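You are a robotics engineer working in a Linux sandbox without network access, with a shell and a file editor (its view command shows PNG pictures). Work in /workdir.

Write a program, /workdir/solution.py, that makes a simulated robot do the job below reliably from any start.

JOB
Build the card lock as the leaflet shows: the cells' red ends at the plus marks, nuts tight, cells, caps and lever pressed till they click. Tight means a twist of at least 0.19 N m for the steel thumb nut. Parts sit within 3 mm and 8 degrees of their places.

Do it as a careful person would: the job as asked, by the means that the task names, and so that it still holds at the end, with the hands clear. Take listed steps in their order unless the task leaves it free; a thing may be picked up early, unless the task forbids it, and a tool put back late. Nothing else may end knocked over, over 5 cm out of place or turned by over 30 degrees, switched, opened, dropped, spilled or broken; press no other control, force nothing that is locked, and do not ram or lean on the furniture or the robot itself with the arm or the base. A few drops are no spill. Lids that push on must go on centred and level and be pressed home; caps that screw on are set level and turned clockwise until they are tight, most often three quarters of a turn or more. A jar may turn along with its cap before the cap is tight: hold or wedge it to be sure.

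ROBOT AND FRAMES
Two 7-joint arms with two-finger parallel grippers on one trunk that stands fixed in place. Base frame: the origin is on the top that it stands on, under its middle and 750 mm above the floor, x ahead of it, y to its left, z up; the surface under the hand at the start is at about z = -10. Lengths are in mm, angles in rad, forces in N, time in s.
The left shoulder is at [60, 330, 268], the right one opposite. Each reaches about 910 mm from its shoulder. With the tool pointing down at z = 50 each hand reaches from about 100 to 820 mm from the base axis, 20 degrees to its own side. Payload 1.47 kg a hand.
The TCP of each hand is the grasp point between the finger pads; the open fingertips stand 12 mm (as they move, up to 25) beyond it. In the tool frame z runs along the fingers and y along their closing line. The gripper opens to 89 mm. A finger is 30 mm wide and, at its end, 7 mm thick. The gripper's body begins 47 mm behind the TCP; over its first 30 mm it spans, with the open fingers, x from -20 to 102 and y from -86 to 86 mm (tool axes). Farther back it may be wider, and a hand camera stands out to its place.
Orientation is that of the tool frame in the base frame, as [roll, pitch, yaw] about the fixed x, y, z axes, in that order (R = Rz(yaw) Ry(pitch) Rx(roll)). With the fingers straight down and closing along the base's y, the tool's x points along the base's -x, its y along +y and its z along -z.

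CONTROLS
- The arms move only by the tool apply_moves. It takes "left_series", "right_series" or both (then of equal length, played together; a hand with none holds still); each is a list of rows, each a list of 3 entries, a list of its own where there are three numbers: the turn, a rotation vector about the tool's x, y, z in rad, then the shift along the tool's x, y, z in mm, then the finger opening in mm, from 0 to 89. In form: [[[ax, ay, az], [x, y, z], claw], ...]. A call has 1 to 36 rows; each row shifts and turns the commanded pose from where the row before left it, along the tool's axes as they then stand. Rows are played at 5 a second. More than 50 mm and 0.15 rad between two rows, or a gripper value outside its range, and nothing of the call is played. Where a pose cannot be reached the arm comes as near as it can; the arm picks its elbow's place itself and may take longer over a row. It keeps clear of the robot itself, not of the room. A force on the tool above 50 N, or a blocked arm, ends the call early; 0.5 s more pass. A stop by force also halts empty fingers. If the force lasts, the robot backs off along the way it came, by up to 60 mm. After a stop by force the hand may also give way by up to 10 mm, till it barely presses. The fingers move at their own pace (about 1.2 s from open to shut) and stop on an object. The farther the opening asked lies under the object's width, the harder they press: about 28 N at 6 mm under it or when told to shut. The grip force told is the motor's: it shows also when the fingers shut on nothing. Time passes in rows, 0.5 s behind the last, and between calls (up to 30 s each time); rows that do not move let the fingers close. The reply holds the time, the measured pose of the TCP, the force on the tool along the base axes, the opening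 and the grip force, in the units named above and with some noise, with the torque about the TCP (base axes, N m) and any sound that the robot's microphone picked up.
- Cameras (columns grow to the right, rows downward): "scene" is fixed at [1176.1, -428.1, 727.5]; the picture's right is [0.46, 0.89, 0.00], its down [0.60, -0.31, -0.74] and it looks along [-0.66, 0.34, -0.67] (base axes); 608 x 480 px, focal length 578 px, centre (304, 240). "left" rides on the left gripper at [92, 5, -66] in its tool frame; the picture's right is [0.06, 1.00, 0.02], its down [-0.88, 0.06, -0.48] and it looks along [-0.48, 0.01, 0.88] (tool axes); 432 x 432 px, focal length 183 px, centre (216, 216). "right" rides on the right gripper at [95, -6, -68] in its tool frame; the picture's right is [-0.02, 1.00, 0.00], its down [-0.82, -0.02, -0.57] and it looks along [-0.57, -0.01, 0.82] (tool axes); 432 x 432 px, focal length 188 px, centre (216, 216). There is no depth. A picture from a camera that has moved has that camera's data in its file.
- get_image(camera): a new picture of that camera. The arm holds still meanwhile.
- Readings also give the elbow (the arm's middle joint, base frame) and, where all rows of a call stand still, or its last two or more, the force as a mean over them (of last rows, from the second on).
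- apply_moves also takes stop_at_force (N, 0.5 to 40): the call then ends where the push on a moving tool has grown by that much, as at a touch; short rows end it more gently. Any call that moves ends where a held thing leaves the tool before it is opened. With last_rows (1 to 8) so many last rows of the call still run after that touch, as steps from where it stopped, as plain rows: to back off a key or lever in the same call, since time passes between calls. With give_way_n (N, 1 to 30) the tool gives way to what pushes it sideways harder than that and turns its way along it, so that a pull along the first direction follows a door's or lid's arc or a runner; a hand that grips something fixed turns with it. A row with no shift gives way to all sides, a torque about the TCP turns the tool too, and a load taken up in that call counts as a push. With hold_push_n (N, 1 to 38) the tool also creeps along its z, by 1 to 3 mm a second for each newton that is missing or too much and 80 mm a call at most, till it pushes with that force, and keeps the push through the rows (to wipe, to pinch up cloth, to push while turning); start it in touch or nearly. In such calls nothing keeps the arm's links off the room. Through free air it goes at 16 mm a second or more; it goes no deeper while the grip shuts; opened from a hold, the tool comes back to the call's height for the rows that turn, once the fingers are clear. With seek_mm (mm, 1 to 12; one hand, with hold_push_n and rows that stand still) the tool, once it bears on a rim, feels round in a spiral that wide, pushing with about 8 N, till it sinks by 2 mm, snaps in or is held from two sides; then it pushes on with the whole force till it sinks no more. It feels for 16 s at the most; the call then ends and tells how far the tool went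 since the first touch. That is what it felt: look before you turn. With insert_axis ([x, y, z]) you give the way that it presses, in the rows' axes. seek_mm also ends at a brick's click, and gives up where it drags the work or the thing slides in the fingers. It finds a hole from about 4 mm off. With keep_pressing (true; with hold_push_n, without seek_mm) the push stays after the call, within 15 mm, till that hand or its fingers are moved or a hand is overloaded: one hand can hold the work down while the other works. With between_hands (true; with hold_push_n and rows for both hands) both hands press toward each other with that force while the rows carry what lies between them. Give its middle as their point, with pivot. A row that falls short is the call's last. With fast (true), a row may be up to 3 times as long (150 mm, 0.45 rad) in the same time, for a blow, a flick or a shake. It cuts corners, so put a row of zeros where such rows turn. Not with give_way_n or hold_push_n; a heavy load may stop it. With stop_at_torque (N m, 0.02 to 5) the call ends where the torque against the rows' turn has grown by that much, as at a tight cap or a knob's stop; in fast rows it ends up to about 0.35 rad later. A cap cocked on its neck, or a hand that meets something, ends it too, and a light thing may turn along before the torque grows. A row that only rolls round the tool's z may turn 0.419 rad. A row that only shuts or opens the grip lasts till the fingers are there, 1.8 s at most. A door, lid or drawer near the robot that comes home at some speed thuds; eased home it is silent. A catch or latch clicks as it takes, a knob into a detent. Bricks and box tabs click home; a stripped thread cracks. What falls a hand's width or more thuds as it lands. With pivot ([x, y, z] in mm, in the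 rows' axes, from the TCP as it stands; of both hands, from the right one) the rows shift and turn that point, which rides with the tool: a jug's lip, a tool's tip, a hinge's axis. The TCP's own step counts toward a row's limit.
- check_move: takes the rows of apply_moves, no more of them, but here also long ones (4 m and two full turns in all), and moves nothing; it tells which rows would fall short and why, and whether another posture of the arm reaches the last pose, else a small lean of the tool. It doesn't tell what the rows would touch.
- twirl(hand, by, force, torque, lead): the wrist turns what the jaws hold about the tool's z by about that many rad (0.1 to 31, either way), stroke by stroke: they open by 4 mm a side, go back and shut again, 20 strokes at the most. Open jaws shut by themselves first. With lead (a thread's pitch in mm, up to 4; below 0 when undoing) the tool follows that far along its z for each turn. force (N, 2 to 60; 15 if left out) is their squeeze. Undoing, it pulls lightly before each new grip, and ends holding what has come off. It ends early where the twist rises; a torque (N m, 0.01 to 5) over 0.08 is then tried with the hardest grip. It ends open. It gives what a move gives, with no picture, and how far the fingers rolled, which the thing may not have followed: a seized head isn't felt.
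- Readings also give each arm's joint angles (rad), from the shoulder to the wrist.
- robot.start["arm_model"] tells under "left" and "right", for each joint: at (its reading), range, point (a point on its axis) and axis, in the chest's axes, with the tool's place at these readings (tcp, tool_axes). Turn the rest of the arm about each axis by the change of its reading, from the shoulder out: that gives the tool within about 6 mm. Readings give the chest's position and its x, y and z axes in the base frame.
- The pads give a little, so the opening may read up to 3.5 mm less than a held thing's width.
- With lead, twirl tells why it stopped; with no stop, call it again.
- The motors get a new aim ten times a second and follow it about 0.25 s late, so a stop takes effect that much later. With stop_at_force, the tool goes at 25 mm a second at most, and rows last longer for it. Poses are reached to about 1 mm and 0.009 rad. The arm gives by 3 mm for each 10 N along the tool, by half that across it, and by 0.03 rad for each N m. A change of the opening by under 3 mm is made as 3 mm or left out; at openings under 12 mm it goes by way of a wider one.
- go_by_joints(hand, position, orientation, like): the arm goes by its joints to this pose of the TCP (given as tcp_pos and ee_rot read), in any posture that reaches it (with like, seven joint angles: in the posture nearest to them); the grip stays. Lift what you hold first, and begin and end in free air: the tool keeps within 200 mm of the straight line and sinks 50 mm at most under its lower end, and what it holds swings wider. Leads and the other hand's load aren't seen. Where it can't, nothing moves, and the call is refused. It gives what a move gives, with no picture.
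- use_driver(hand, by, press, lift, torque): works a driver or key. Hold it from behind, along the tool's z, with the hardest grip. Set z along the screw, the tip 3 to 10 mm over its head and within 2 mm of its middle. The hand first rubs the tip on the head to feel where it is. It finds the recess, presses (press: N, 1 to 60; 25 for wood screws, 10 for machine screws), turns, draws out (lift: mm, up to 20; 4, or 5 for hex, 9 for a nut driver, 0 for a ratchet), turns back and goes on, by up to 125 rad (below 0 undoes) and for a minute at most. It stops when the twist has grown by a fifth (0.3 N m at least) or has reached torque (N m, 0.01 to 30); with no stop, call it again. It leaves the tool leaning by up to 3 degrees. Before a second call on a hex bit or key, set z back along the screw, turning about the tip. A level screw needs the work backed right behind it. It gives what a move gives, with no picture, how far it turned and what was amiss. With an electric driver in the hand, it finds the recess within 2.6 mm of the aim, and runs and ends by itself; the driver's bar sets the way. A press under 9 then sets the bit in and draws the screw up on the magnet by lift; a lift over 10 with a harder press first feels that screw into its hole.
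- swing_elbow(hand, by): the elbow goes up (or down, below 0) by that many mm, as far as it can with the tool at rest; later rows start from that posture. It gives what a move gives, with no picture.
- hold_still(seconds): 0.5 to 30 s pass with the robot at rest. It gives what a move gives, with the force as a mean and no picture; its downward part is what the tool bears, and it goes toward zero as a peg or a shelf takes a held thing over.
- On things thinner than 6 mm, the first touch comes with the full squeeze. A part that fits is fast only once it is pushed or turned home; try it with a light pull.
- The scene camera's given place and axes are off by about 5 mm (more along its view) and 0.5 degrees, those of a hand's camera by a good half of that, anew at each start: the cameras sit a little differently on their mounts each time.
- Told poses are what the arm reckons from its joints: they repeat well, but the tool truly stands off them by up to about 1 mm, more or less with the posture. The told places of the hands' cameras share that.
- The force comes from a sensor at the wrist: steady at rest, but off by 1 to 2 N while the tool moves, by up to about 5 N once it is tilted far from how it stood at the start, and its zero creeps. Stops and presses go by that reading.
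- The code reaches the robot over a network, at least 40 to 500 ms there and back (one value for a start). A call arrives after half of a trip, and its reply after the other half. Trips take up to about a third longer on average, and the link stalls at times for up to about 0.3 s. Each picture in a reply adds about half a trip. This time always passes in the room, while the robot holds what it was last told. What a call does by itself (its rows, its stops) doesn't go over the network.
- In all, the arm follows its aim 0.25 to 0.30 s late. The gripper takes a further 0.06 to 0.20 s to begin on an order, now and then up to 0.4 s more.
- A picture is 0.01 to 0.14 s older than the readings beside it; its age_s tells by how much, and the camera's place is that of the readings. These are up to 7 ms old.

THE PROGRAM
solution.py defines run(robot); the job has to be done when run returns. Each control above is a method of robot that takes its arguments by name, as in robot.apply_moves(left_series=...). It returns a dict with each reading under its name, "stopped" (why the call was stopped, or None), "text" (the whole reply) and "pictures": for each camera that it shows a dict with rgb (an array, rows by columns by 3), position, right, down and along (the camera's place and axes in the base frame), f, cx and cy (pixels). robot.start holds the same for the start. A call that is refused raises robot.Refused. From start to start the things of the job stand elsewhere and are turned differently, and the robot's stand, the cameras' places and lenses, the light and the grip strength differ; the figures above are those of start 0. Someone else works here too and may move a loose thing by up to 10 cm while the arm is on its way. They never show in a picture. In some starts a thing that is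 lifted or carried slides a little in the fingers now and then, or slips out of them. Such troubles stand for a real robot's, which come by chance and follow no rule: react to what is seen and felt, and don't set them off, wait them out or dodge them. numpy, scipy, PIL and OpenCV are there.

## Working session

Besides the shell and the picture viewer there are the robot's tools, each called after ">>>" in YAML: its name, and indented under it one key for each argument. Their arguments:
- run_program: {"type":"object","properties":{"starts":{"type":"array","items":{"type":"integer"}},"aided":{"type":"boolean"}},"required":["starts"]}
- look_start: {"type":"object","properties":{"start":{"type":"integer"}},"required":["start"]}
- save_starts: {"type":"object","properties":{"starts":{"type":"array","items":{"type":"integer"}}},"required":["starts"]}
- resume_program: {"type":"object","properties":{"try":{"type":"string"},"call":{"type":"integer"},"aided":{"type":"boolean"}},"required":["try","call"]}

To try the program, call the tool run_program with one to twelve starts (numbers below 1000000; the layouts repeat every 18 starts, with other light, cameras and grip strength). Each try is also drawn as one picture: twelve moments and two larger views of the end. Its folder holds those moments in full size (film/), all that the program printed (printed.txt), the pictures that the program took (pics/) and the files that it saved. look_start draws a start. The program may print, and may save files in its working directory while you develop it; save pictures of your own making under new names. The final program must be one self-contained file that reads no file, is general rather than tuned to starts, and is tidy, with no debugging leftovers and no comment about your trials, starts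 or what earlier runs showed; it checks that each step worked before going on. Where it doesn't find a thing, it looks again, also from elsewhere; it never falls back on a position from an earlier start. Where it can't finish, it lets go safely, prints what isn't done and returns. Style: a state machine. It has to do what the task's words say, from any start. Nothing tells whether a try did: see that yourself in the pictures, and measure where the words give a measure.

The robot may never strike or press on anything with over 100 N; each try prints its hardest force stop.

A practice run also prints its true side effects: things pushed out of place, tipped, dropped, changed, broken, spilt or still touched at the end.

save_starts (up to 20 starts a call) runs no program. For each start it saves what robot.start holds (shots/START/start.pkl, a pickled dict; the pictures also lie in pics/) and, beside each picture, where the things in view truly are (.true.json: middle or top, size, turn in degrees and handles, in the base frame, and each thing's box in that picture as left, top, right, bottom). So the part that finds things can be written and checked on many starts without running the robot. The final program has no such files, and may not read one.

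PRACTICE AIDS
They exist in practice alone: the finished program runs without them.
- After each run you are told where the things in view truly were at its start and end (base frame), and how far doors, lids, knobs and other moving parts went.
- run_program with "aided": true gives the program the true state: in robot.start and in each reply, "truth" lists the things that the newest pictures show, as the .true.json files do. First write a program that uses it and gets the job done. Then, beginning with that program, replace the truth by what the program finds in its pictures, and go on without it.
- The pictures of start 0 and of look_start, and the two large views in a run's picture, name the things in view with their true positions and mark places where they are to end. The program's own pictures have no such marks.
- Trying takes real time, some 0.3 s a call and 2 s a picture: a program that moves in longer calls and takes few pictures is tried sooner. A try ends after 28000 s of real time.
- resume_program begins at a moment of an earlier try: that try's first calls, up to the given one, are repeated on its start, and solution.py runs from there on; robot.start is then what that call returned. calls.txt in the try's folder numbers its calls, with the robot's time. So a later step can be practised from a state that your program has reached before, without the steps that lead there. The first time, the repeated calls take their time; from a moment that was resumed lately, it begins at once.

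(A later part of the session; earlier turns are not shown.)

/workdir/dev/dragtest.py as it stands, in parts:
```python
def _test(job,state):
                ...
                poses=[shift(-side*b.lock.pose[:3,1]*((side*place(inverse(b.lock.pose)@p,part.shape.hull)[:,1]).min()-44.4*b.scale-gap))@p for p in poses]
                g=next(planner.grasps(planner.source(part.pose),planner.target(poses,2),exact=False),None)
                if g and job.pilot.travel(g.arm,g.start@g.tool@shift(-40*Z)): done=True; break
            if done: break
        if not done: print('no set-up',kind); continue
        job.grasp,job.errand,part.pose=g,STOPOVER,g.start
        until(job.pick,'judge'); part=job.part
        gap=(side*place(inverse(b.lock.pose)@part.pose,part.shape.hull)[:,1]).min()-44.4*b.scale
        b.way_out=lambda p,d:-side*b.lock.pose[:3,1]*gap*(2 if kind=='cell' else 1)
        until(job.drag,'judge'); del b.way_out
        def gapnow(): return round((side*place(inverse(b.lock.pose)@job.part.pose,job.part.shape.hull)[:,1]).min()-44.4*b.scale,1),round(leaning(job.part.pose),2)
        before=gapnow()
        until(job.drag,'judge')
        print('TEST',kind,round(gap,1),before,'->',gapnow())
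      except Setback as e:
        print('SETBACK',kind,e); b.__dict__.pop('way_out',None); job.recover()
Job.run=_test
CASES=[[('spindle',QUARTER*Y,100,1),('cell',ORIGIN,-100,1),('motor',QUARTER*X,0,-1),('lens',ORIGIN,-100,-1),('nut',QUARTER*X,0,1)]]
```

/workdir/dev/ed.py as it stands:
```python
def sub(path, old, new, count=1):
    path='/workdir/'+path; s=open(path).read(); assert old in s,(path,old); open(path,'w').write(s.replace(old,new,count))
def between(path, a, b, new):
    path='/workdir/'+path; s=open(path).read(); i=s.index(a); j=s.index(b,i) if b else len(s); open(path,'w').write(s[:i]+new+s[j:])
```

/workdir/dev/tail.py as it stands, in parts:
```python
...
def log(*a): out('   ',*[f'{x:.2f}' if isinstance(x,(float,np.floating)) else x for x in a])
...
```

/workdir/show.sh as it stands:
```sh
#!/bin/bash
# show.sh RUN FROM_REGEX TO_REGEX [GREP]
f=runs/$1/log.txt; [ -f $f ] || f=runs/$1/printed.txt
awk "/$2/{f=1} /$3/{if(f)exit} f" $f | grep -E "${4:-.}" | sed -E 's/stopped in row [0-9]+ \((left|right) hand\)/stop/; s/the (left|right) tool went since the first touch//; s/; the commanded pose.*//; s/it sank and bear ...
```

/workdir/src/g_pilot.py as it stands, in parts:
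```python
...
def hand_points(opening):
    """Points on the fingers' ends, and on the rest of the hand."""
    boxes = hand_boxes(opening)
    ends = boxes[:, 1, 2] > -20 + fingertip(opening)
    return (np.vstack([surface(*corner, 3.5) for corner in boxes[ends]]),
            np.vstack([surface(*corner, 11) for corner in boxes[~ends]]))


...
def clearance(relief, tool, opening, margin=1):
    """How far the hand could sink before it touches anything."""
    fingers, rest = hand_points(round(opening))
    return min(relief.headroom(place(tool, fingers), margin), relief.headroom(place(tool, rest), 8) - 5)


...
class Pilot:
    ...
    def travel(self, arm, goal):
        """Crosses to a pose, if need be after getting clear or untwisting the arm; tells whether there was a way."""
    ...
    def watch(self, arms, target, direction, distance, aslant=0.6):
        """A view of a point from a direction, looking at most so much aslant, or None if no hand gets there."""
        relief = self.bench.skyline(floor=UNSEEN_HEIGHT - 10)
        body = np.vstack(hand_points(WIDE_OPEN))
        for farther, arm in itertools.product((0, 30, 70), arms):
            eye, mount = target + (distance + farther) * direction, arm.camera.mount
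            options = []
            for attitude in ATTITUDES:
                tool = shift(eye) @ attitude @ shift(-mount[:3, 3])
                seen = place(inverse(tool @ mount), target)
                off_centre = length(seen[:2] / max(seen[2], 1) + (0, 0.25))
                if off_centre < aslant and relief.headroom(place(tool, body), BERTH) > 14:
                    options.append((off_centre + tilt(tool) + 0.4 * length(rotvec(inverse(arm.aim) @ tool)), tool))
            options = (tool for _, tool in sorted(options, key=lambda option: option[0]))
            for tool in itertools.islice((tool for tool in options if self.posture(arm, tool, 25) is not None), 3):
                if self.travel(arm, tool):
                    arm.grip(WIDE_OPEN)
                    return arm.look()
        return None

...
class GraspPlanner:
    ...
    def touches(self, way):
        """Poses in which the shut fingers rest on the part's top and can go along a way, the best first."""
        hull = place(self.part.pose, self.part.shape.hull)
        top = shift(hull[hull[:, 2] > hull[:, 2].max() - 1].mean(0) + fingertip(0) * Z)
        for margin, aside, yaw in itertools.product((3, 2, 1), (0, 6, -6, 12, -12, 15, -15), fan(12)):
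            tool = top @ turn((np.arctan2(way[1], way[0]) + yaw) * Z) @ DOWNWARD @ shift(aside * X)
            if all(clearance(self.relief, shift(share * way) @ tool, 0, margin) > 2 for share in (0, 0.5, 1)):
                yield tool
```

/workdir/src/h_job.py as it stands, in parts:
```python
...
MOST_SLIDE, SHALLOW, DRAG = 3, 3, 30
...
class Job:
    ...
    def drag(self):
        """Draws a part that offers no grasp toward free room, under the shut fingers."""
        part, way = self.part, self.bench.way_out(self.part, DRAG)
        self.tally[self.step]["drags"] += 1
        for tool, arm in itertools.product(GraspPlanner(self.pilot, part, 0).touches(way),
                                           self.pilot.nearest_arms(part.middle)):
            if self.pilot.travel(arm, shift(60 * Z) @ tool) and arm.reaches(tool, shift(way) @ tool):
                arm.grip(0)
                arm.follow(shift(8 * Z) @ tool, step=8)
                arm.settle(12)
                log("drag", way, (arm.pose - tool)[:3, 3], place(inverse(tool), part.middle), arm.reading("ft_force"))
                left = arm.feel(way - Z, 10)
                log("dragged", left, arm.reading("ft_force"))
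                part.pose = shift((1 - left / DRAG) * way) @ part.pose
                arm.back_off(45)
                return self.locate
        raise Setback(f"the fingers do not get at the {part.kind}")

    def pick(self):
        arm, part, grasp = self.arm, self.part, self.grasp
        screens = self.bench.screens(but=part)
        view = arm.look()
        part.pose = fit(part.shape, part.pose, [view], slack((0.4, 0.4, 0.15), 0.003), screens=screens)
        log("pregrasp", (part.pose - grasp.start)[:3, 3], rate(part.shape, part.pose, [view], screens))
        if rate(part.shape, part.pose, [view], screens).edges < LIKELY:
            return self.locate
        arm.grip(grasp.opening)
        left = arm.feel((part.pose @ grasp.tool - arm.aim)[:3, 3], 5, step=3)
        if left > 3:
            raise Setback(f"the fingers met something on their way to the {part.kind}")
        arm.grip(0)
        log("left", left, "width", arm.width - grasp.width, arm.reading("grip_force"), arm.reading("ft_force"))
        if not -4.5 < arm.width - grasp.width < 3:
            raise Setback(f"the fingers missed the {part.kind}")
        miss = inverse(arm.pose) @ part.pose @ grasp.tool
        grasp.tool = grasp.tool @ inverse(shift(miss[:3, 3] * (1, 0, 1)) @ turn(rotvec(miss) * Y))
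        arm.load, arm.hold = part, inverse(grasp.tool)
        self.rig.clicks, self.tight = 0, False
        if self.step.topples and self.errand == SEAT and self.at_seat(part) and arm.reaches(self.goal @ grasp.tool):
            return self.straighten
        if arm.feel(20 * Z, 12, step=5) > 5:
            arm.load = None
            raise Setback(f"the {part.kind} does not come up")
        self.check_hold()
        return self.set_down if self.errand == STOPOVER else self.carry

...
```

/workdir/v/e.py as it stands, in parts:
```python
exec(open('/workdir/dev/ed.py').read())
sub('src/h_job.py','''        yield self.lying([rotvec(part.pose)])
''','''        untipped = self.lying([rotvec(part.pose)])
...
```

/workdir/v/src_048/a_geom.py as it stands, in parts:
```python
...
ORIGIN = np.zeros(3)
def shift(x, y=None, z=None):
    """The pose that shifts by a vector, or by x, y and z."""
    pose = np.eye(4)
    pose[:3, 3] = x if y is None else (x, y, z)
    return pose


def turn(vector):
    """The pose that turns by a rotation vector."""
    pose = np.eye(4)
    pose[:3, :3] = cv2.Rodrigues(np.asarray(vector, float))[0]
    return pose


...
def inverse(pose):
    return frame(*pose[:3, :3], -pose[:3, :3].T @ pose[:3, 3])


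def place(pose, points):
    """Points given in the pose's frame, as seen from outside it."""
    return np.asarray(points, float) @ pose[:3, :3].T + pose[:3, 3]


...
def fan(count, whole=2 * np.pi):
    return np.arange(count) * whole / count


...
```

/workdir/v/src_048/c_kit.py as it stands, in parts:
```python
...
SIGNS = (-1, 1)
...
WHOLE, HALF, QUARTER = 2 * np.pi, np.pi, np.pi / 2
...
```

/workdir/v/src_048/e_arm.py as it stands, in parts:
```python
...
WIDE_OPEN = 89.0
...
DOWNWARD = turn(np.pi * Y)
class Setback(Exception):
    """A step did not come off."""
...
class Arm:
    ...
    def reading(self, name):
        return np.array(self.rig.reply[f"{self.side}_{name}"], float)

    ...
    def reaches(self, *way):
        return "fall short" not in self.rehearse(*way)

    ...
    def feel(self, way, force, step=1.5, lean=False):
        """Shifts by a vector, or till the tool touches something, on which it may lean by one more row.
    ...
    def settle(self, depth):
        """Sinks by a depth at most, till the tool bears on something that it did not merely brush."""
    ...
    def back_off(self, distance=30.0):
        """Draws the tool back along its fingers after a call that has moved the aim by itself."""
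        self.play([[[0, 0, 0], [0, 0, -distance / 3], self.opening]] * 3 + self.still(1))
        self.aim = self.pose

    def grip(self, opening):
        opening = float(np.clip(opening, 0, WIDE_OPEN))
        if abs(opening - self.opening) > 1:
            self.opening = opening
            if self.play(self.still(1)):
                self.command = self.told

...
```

```bash
cd /workdir && export OMP_NUM_THREADS=1 && python - <<'E'
exec(open('/workdir/dev/ed.py').read())
sub('src/g_pilot.py','''        body = np.vstack(hand_points(WIDE_OPEN))
        for farther, arm in itertools.product((0, 30, 70), arms):
            eye, mount = target + (distance + farther) * direction, arm.camera.mount
            options = []
''','''        for farther, arm in itertools.product((0, 30, 70), arms):
            eye, mount = target + (distance + farther) * direction, arm.camera.mount
            body, options = np.vstack([*hand_points(WIDE_OPEN), hand_points(round(arm.width))[0][::4]]), []
''')
sub('src/g_pilot.py','''        for margin, aside, yaw in itertools.product((3, 2, 1), (0, 6, -6, 12, -12, 15, -15), fan(12)):
            tool = top @ turn((np.arctan2(way[1], way[0]) + yaw) * Z) @ DOWNWARD @ shift(aside * X)
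            if all(clearance(self.relief, shift(share * way) @ tool, 0, margin) > 2 for share in (0, 0.5, 1)):
''','''        for aside, sign, yaw in itertools.product((0, 5, 9, 12, 15), SIGNS, fan(24)):
            tool = top @ turn((np.arctan2(way[1], way[0]) + yaw) * Z) @ DOWNWARD @ shift(sign * aside * X)
            if all(clearance(self.relief, shift(share * way) @ tool, 0, 2) > 2 for share in (0, 0.5, 1)):
''')
between('src/h_job.py','''            if self.pilot.travel(arm, shift(60 * Z) @ tool) and arm.reaches(tool, shift(way) @ tool):''','''    def pick(self):''','''            if self.pilot.travel(arm, shift(75 * Z) @ tool) and arm.reaches(tool, shift(way) @ tool):
                arm.grip(0)
                arm.settle(82)
                log("drag", way, (arm.pose - tool)[:3, 3], place(inverse(tool), part.middle), arm.reading("ft_force"))
                if abs((arm.pose - tool)[2, 3]) > 4:
                    break
                part.pose = shift((1 - arm.feel(way - Z, 10) / DRAG) * way) @ part.pose
                log("dragged", (arm.pose - tool)[:3, 3], arm.reading("ft_force"))
                arm.back_off(45)
                return self.locate
        raise Setback(f"the fingers do not get at the {part.kind}")

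''')
sub('dev/dragtest.py',"gap*(2 if kind=='cell' else 1)","(gap-.5)")
sub('dev/dragtest.py',"CASES=[[('spindle',QUARTER*Y,100,1),('cell',ORIGIN,-100,1),('motor',QUARTER*X,0,-1),('lens',ORIGIN,-100,-1),('nut',QUARTER*X,0,1)]]","CASES=[[('spindle',QUARTER*Y,100,-1),('cell',ORIGIN,-100,1),('motor',QUARTER*Z,0,-1),('lens',ORIGIN,-100,-1),('nut',ORIGIN,0,1)]]")
E
python mk.py add=dev/dragtest.py
```

```text
(no output)
```

>>> run_program:
  starts: [130,126,135]
  aided: true

```text
start 130: the program ran to its end; ended at 1024 s after 505 calls; force stops 0; side effects: none; picture: runs/052_start130/film.png
truly, at the start (base frame, mm): spring cassette middle [431.0, -81.0, 16.0], turned 93.0 degrees; square spindle middle [415.0, -212.0, 33.0], turned -101.0 degrees; clutch motor middle [448.0, 61.0, 19.0], turned -32.0 degrees; reader circuit middle [338.0, -270.0, 12.0], turned -22.0 degrees; bronze lock cover middle [221.0, 32.0, 23.0], turned 93.0 degrees; lock cell middle [439.0, 346.0, 15.0], turned 88.0 degrees; lock cell middle [418.0, 266.0, 15.0], turned -108.0 degrees; lock cell middle [367.0, 343.0, 15.0], turned 92.0 degrees; lock cell middle [381.0, 268.0, 15.0], turned 88.0 degrees; steel thumb nut middle [340.0, 405.0, 7.0], turned 81.0 degrees; steel thumb nut middle [322.0, 271.0, 16.0], turned 89.0 degrees; round reader cap middle [198.0, 370.0, 15.0], turned 127.0 degrees; green signal lens middle [113.0, 207.0, 4.0], turned -166.0 degrees; door lever middle [140.0, -218.0, 14.0], turned -136.0 degrees; lock chassis middle [363.0, 69.0, 45.0], turned -92.0 degrees; card lock leaflet middle [611.0, 50.0, 127.0], turned -93.0 degrees
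truly, at the end (base frame, mm): spring cassette middle [431.0, -81.0, 16.0], turned 93.0 degrees; square spindle middle [287.0, 227.0, 13.0], turned -9.0 degrees; clutch motor middle [286.0, 72.0, 19.0], turned -2.0 degrees; reader circuit middle [338.0, -270.0, 12.0], turned -22.0 degrees; bronze lock cover middle [221.0, 32.0, 23.0], turned 93.0 degrees; lock cell middle [439.0, 346.0, 16.0], turned 88.0 degrees; lock cell middle [418.0, 266.0, 16.0], turned -108.0 degrees; lock cell middle [433.0, 168.0, 16.0], turned 89.0 degrees; lock cell middle [381.0, 268.0, 16.0], turned 88.0 degrees; steel thumb nut middle [340.0, 405.0, 7.0], turned 81.0 degrees; steel thumb nut middle [445.0, 69.0, 16.0], turned -91.0 degrees; round reader cap middle [198.0, 370.0, 15.0], turned 127.0 degrees; green signal lens middle [78.0, 175.0, 5.0], turned -75.0 degrees; door lever middle [140.0, -218.0, 14.0], turned -136.0 degrees; lock chassis middle [362.0, 69.0, 45.0], turned -92.0 degrees; card lock board middle [321.0, 70.0, 16.0], turned -92.0 degrees
[193] TEST spindle 16.4 (np.float64(1.1), np.float64(1.56)) -> (np.float64(30.6), np.float64(1.58))
[294] TEST cell 16.8 (np.float64(10.3), np.float64(0.0)) -> (np.float64(20.0), np.float64(0.0))
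[378] TEST motor 15.9 (np.float64(1.5), np.float64(0.05)) -> (np.float64(28.5), np.float64(0.01))
[413] SETBACK lens the right hand did not arrive: stopped in row 6 (right hand): the held thing left the tool; the commanded pose is now the measured one
[505] TEST nut 15.7 (np.float64(1.1), np.float64(0.05)) -> (np.float64(29.2), np.float64(0.0))
[505] END left 14 t 1023.0 MB 396

start 126: the program ran to its end; ended at 877 s after 442 calls; force stops 0; side effects: none; picture: runs/052_start126/film.png
truly, at the start (base frame, mm): spring cassette middle [290.0, -158.0, 10.0], turned 70.0 degrees; square spindle middle [859.0, 107.0, 28.0], turned -176.0 degrees; clutch motor middle [502.0, 132.0, 13.0], turned 29.0 degrees; reader circuit middle [829.0, 37.0, 10.0], turned 35.0 degrees; bronze lock cover middle [618.0, -135.0, 17.0], turned 155.0 degrees; lock cell middle [268.0, 76.0, 9.0], turned 11.0 degrees; lock cell middle [337.0, 106.0, 9.0], turned 180.0 degrees; lock cell middle [274.0, 43.0, 9.0], turned -177.0 degrees; lock cell middle [357.0, 47.0, 9.0], turned -177.0 degrees; steel thumb nut middle [306.0, -28.0, 10.0], turned -69.0 degrees; steel thumb nut middle [363.0, -18.0, 10.0], turned -21.0 degrees; round reader cap middle [632.0, 140.0, 9.0], turned 72.0 degrees; green signal lens middle [384.0, -151.0, 9.0], turned -6.0 degrees; door lever middle [862.0, -80.0, 13.0], turned -55.0 degrees; lock chassis middle [568.0, 45.0, 40.0], turned 3.0 degrees; card lock board middle [571.0, 1.0, 10.0], turned 3.0 degrees
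truly, at the end (base frame, mm): spring cassette middle [290.0, -158.0, 10.0], turned 70.0 degrees; square spindle middle [859.0, 107.0, 28.0], turned -176.0 degrees; clutch motor middle [515.0, 125.0, 13.0], turned -87.0 degrees; reader circuit middle [830.0, 37.0, 10.0], turned 35.0 degrees; bronze lock cover middle [618.0, -135.0, 17.0], turned 155.0 degrees; lock cell middle [268.0, 76.0, 9.0], turned 11.0 degrees; lock cell middle [337.0, 106.0, 9.0], turned 180.0 degrees; lock cell middle [274.0, 43.0, 9.0], turned -177.0 degrees; lock cell middle [623.0, -17.0, 9.0], turned 3.0 degrees; steel thumb nut middle [306.0, -28.0, 10.0], turned -69.0 degrees; steel thumb nut middle [626.0, -55.0, 10.0], turned -60.0 degrees; round reader cap middle [632.0, 140.0, 9.0], turned 72.0 degrees; green signal lens middle [537.0, -33.0, 9.0], turned -94.0 degrees; door lever middle [862.0, -80.0, 13.0], turned -55.0 degrees; card lock board middle [571.0, 1.0, 10.0], turned 3.0 degrees; lock chassis middle [568.0, 46.0, 40.0], turned 3.0 degrees
[139] no set-up spindle
[217] TEST cell 16.3 (np.float64(8.8), np.float64(0.0)) -> (np.float64(14.9), np.float64(0.0))
[295] TEST motor 16.3 (np.float64(1.1), np.float64(0.02)) -> (np.float64(30.7), np.float64(0.01))
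[382] TEST lens 16.5 (np.float64(0.3), np.float64(3.04)) -> (np.float64(25.9), np.float64(0.0))
[441] SETBACK nut the fingers do not get at the nut
[442] END left 14 t 876.8 MB 451

start 135: the program ran to its end; ended at 1153 s after 563 calls; force stops 0; side effects: none; picture: runs/052_start135/film.png
truly, at the start (base frame, mm): spring cassette middle [500.0, -23.0, 17.0], turned 72.0 degrees; square spindle middle [434.0, -229.0, 34.0], turned -69.0 degrees; clutch motor middle [315.0, 19.0, 19.0], turned 41.0 degrees; reader circuit middle [359.0, -268.0, 17.0], turned -120.0 degrees; bronze lock cover middle [205.0, 184.0, 23.0], turned 81.0 degrees; lock cell middle [489.0, 323.0, 16.0], turned 85.0 degrees; lock cell middle [483.0, 230.0, 16.0], turned -99.0 degrees; lock cell middle [417.0, 347.0, 16.0], turned 81.0 degrees; lock cell middle [410.0, 259.0, 16.0], turned 84.0 degrees; steel thumb nut middle [343.0, 333.0, 16.0], turned -141.0 degrees; steel thumb nut middle [344.0, 250.0, 16.0], turned 138.0 degrees; round reader cap middle [300.0, 404.0, 7.0], turned -170.0 degrees; green signal lens middle [163.0, 22.0, 4.0], turned -142.0 degrees; door lever middle [152.0, -189.0, 14.0], turned -158.0 degrees; lock chassis middle [394.0, 41.0, 46.0], turned -95.0 degrees; card lock board middle [351.0, 45.0, 16.0], turned -95.0 degrees
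truly, at the end (base frame, mm): spring cassette middle [500.0, -23.0, 17.0], turned 72.0 degrees; square spindle middle [323.0, 145.0, 13.0], turned 8.0 degrees; clutch motor middle [309.0, -4.0, 19.0], turned 176.0 degrees; reader circuit middle [359.0, -268.0, 17.0], turned -120.0 degrees; bronze lock cover middle [205.0, 184.0, 23.0], turned 81.0 degrees; lock cell middle [489.0, 323.0, 16.0], turned 85.0 degrees; lock cell middle [477.0, 138.0, 16.0], turned -95.0 degrees; lock cell middle [417.0, 347.0, 16.0], turned 81.0 degrees; lock cell middle [410.0, 259.0, 16.0], turned 84.0 degrees; steel thumb nut middle [470.0, -73.0, 16.0], turned -71.0 degrees; steel thumb nut middle [344.0, 250.0, 16.0], turned 138.0 degrees; round reader cap middle [300.0, 404.0, 7.0], turned -171.0 degrees; green signal lens middle [473.0, 37.0, 16.0], turned 59.0 degrees; door lever middle [152.0, -189.0, 14.0], turned -158.0 degrees; lock chassis middle [394.0, 41.0, 46.0], turned -95.0 degrees; card lock leaflet middle [649.0, -19.0, 126.0], turned -95.0 degrees
[204] TEST spindle 12.1 (np.float64(1.5), np.float64(1.57)) -> (np.float64(30.5), np.float64(1.57))
[303] TEST cell 17.6 (np.float64(10.8), np.float64(0.02)) -> (np.float64(25.6), np.float64(0.0))
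[386] TEST motor 16.2 (np.float64(0.6), np.float64(0.01)) -> (np.float64(30.8), np.float64(0.01))
[470] TEST lens 16.4 (np.float64(0.9), np.float64(3.12)) -> (np.float64(28.7), np.float64(0.02))
[563] TEST nut 15.6 (np.float64(0.6), np.float64(0.03)) -> (np.float64(29.5), np.float64(0.0))
[563] END left 14 t 1152.6 MB 401
```

```bash
cd /workdir; for s in 130 126 135; do echo == $s; ./show.sh 052_start$s 'drag' 'XXX' 'drag|TEST|SETB|brushed|MISS' | cut -c1-160; done
```

```text
== 130
[157 t288 cpu137 v41] drag spindle
 drag [15.94 -0.51 -0.] [0.42 -0.63 0.69] [12.02 -0.27 27.99] [-0.1 0.2 2.1]
 dragged [15.83 -2.04 0.49] [-3.1 -0.9 7.4]
[175 t332 cpu141 v44] drag spindle
 drag [-30. 0. 0.] [-0.32 -0.67 0.67] [11.85 1.23 28.02] [-1.1 0.5 2.3]
 dragged [-29.55 0.33 0.36] [1. -0.1 2.3]
TEST spindle 16.4 (np.float64(1.1), np.float64(1.56)) -> (np.float64(30.6), np.float64(1.58))
 MISS 208 [1.28 3.15 -2.47] [-0.38 0.01 0.09]
[246 t478 cpu149 v56] drag cell
 MISS 251 [-1.73 0.13 -2.93] [-0.09 -0.1 0.31]
 drag [-16.29 0.49 0.] [-0.37 0.63 -0.75] [12.02 0.06 30.76] [-0.6 -0.7 2.3]
 dragged [-14.07 0.85 -0.86] [0.1 -1.2 4.3]
[274 t547 cpu151 v59] drag cell
 drag [30. 0. 0.] [0.63 0.13 -0.38] [-0.09 0.02 30.76] [-0.7 0. 2.3]
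 dragged [30.84 0.53 -1.95] [-0.3 -0.2 -0.6]
TEST cell 16.8 (np.float64(10.3), np.float64(0.0)) -> (np.float64(20.0), np.float64(0.0))
[335 t662 cpu159 v71] drag motor
 drag [15.35 -0.46 -0.] [0.17 -0.15 -0.33] [12.06 0.11 34.06] [-0.4 -0.6 2.5]
 dragged [13.77 1.53 -0.42] [-1.9 -0.5 6.]
[356 t705 cpu162 v74] drag motor
 drag [-30. 0. 0.] [-0.18 0.35 0.27] [-0.02 0.48 34.05] [-0.6 -1. 2.5]
 dragged [-29.48 0.1 -0.04] [1.3 -0.6 3.]
 MISS 367 [0.27 -0.29 -2.39] [0.09 0.15 -0.09]
TEST motor 15.9 (np.float64(1.5), np.float64(0.05)) -> (np.float64(28.5), np.float64(0.01))
 MISS 413 [100.75 -260.9 -6.87] [37.26 20.89 52.7]
SETBACK lens the right hand did not arrive: stop: the held thing left the tool
[462 t918 cpu174 v91] drag nut
 drag [-15.24 0.44 0.] [0.29 0.32 0.14] [9.04 0.08 31.33] [-0.5 -1. 2.5]
 dragged [-12.3 0.34 0.13] [2.1 -0.4 4.3]
[481 t963 cpu177 v94] drag nut
 drag [30. 0. 0.] [0.46 -0.41 -0.2] [7.71 0.06 31.41] [-0.7 -0.4 2.5]
 dragged [28.36 1.05 -0.08] [-1.3 -0.1 3.3]
TEST nut 15.7 (np.float64(1.1), np.float64(0.05)) -> (np.float64(29.2), np.float64(0.0))
== 126
[174 t312 cpu146 v47] drag cell
 drag [-0.87 15.79 0.] [0.14 -0.05 -0.78] [12.03 0.13 31.1] [-0.2 -0.1 2.5]
 dragged [-1.05 14.75 -0.58] [-1.6 -1.7 6.2]
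[193 t352 cpu149 v50] drag cell
 drag [-0. -30. 0.] [-0.07 -0.26 -0.6] [-0.1 0.01 31.1] [-0.5 -0.5 2.9]
 dragged [0.52 -30.06 -2.1] [0.1 0.3 0.4]
 MISS 205 [-1.1 -0.64 -1.83] [0.17 -0.06 -0.06]
TEST cell 16.3 (np.float64(8.8), np.float64(0.0)) -> (np.float64(14.9), np.float64(0.0))
 MISS 222 [-2.13 1.61 0.17] [-0.18 0.11 -0.02]
[256 t495 cpu155 v62] drag motor
 drag [0.92 -15.82 -0.] [0.64 -0.2 -0.29] [11.97 -0.06 34.59] [-0.1 -0.4 2.3]
 dragged [2.73 -15.6 -0.5] [0.2 1.3 5.5]
[276 t538 cpu159 v65] drag motor
 drag [0. 30. 0.] [0.55 -0.72 0.04] [8.82 0.02 34.58] [-0.3 -0.2 2.2]
 dragged [-0.03 27.88 -0.45] [-0.4 -1.8 4.1]
TEST motor 16.3 (np.float64(1.1), np.float64(0.02)) -> (np.float64(30.7), np.float64(0.01))
[342 t673 cpu167 v77] drag lens
 drag [-0.9 15.97 0.] [0.36 -0.85 -0.4] [12.05 0.01 31.22] [-0.4 0.5 2.9]
 dragged [1.18 13.96 -0.79] [-0.4 -1.8 4.7]
[362 t719 cpu170 v80] drag lens
 drag [15. -25.98 0.] [0.16 -0.66 -1.53] [9.8 0.06 31.17] [-0.6 0.1 2.5]
 dragged [14.52 -25.1 -1.45] [-0.7 1.2 3.4]
TEST lens 16.5 (np.float64(0.3), np.float64(3.04)) -> (np.float64(25.9), np.float64(0.0))
[441 t872 cpu184 v95] drag nut
SETBACK nut the fingers do not get at the nut
== 135
[163 t285 cpu128 v42] drag spindle
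 drag [11.56 -0.98 0.] [0.86 -0.35 0.41] [12.09 -0.29 28.11] [-0.8 0.1 3.1]
 dragged [11.64 -1.69 0.3] [-2. -0.6 5.1]
[184 t326 cpu132 v45] drag spindle
 drag [-30. 0. 0.] [-0.27 -0.9 -0.3] [12.01 -0.27 28.11] [-0.5 -0.2 2.6]
 dragged [-29.24 -0.72 -0.09] [1.3 -0.7 2.8]
TEST spindle 12.1 (np.float64(1.5), np.float64(1.57)) -> (np.float64(30.5), np.float64(1.57))
 MISS 241 [-0.72 0.89 1.99] [0.26 -0.18 -0.01]
[254 t457 cpu140 v57] drag cell
 MISS 259 [-2.47 0.5 -1.4] [-0.12 0.01 0.21]
 drag [-17.02 1.37 -0.] [0.56 -0.72 -0.26] [11.97 -0.11 30.98] [-0.3 -0.5 2.5]
 dragged [-14.65 1.07 -0.15] [0.9 -1.6 4.9]
 MISS 270 [2.73 -2.25 -0.95] [-0.04 0.15 -0.33]
[282 t519 cpu142 v60] drag cell
 drag [30. 0. 0.] [1.35 -0.31 -0.19] [-4.52 3.93 31.21] [-0.2 0.2 2.8]
 dragged [30.18 -0.84 -0.83] [0.3 -1.5 2.7]
TEST cell 17.6 (np.float64(10.8), np.float64(0.02)) -> (np.float64(25.6), np.float64(0.0))
 MISS 318 [-0.29 -2.1 -3.19] [0.41 -0.02 -0.18]
[345 t646 cpu150 v72] drag motor
 drag [15.7 -1.23 0.] [0.24 0.5 -0.15] [11.99 -0.01 34.41] [-0.4 -0.6 2.9]
 dragged [15.82 0.53 0.05] [-2.3 -0.9 6.9]
[365 t688 cpu153 v75] drag motor
 drag [-30. 0. 0.] [0.33 0.19 -0.19] [11.95 -0.06 34.41] [-0.6 -0.6 2.7]
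 dragged [-28.82 0.53 0.11] [1. -0.2 3.3]
TEST motor 16.2 (np.float64(0.6), np.float64(0.01)) -> (np.float64(30.8), np.float64(0.01))
[428 t821 cpu162 v87] drag lens
 drag [-15.84 1.26 -0.] [0.68 0.71 -0.92] [11.98 0.02 31.1] [0.3 -0.1 2.6]
 dragged [-13.22 1.5 -1.02] [1.5 -0.3 4.8]
[449 t879 cpu165 v90] drag lens
 drag [30. 0. 0.] [0.42 -0.11 -1.07] [11.89 0.08 31.1] [0.2 1. 2.3]
 dragged [28.73 -0.1 -1.08] [-0.8 0.1 2.6]
TEST lens 16.4 (np.float64(0.9), np.float64(3.12)) -> (np.float64(28.7), np.float64(0.02))
 MISS 477 [0.26 -2.13 -0.34] [-0.07 -0.05 0.21]
 MISS 492 [-1.61 -1.19 0.04] [0.03 0.39 0.27]
 MISS 503 [-1.73 -0.72 -1.4] [-0.16 -0.05 -0.04]
[522 t1043 cpu176 v102] drag nut
 drag [-15.06 1.18 -0.] [0.68 0.27 0.01] [5.07 -0.02 31.58] [-0.3 -0.5 2.7]
 dragged [-12.82 1.45 0.22] [2.4 -0.1 4.5]
[542 t1101 cpu178 v105] drag nut
 drag [28.98 -7.76 0.] [0.76 0.46 0.27] [5.22 -0.09 31.58] [-0.2 -0.2 2.3]
 dragged [28.45 -7.3 0.36] [-1.8 0.9 4.5]
TEST nut 15.6 (np.float64(0.6), np.float64(0.03)) -> (np.float64(29.5), np.float64(0.0))
```

```bash
cd /workdir && export OMP_NUM_THREADS=1 && python final.py && wc solution.py && ls v | head -50
```

```text
unused globals []
unused methods []
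unused attributes set()
UNDEFINED x top
UNDEFINED y top
UNDEFINED a top
UNDEFINED radius top
UNDEFINED roll top
UNDEFINED yaw top
UNDEFINED lean top
2424 lines; long: []
  2424  14128 119445 solution.py
a.png
b.png
c.png
e.py
f1.txt
final_037.py
final_048.py
lf.py
o1
o2
src_037
src_048
t.py
t2.py
t3.py
t4.py
tab0.pkl
tab1.pkl
```

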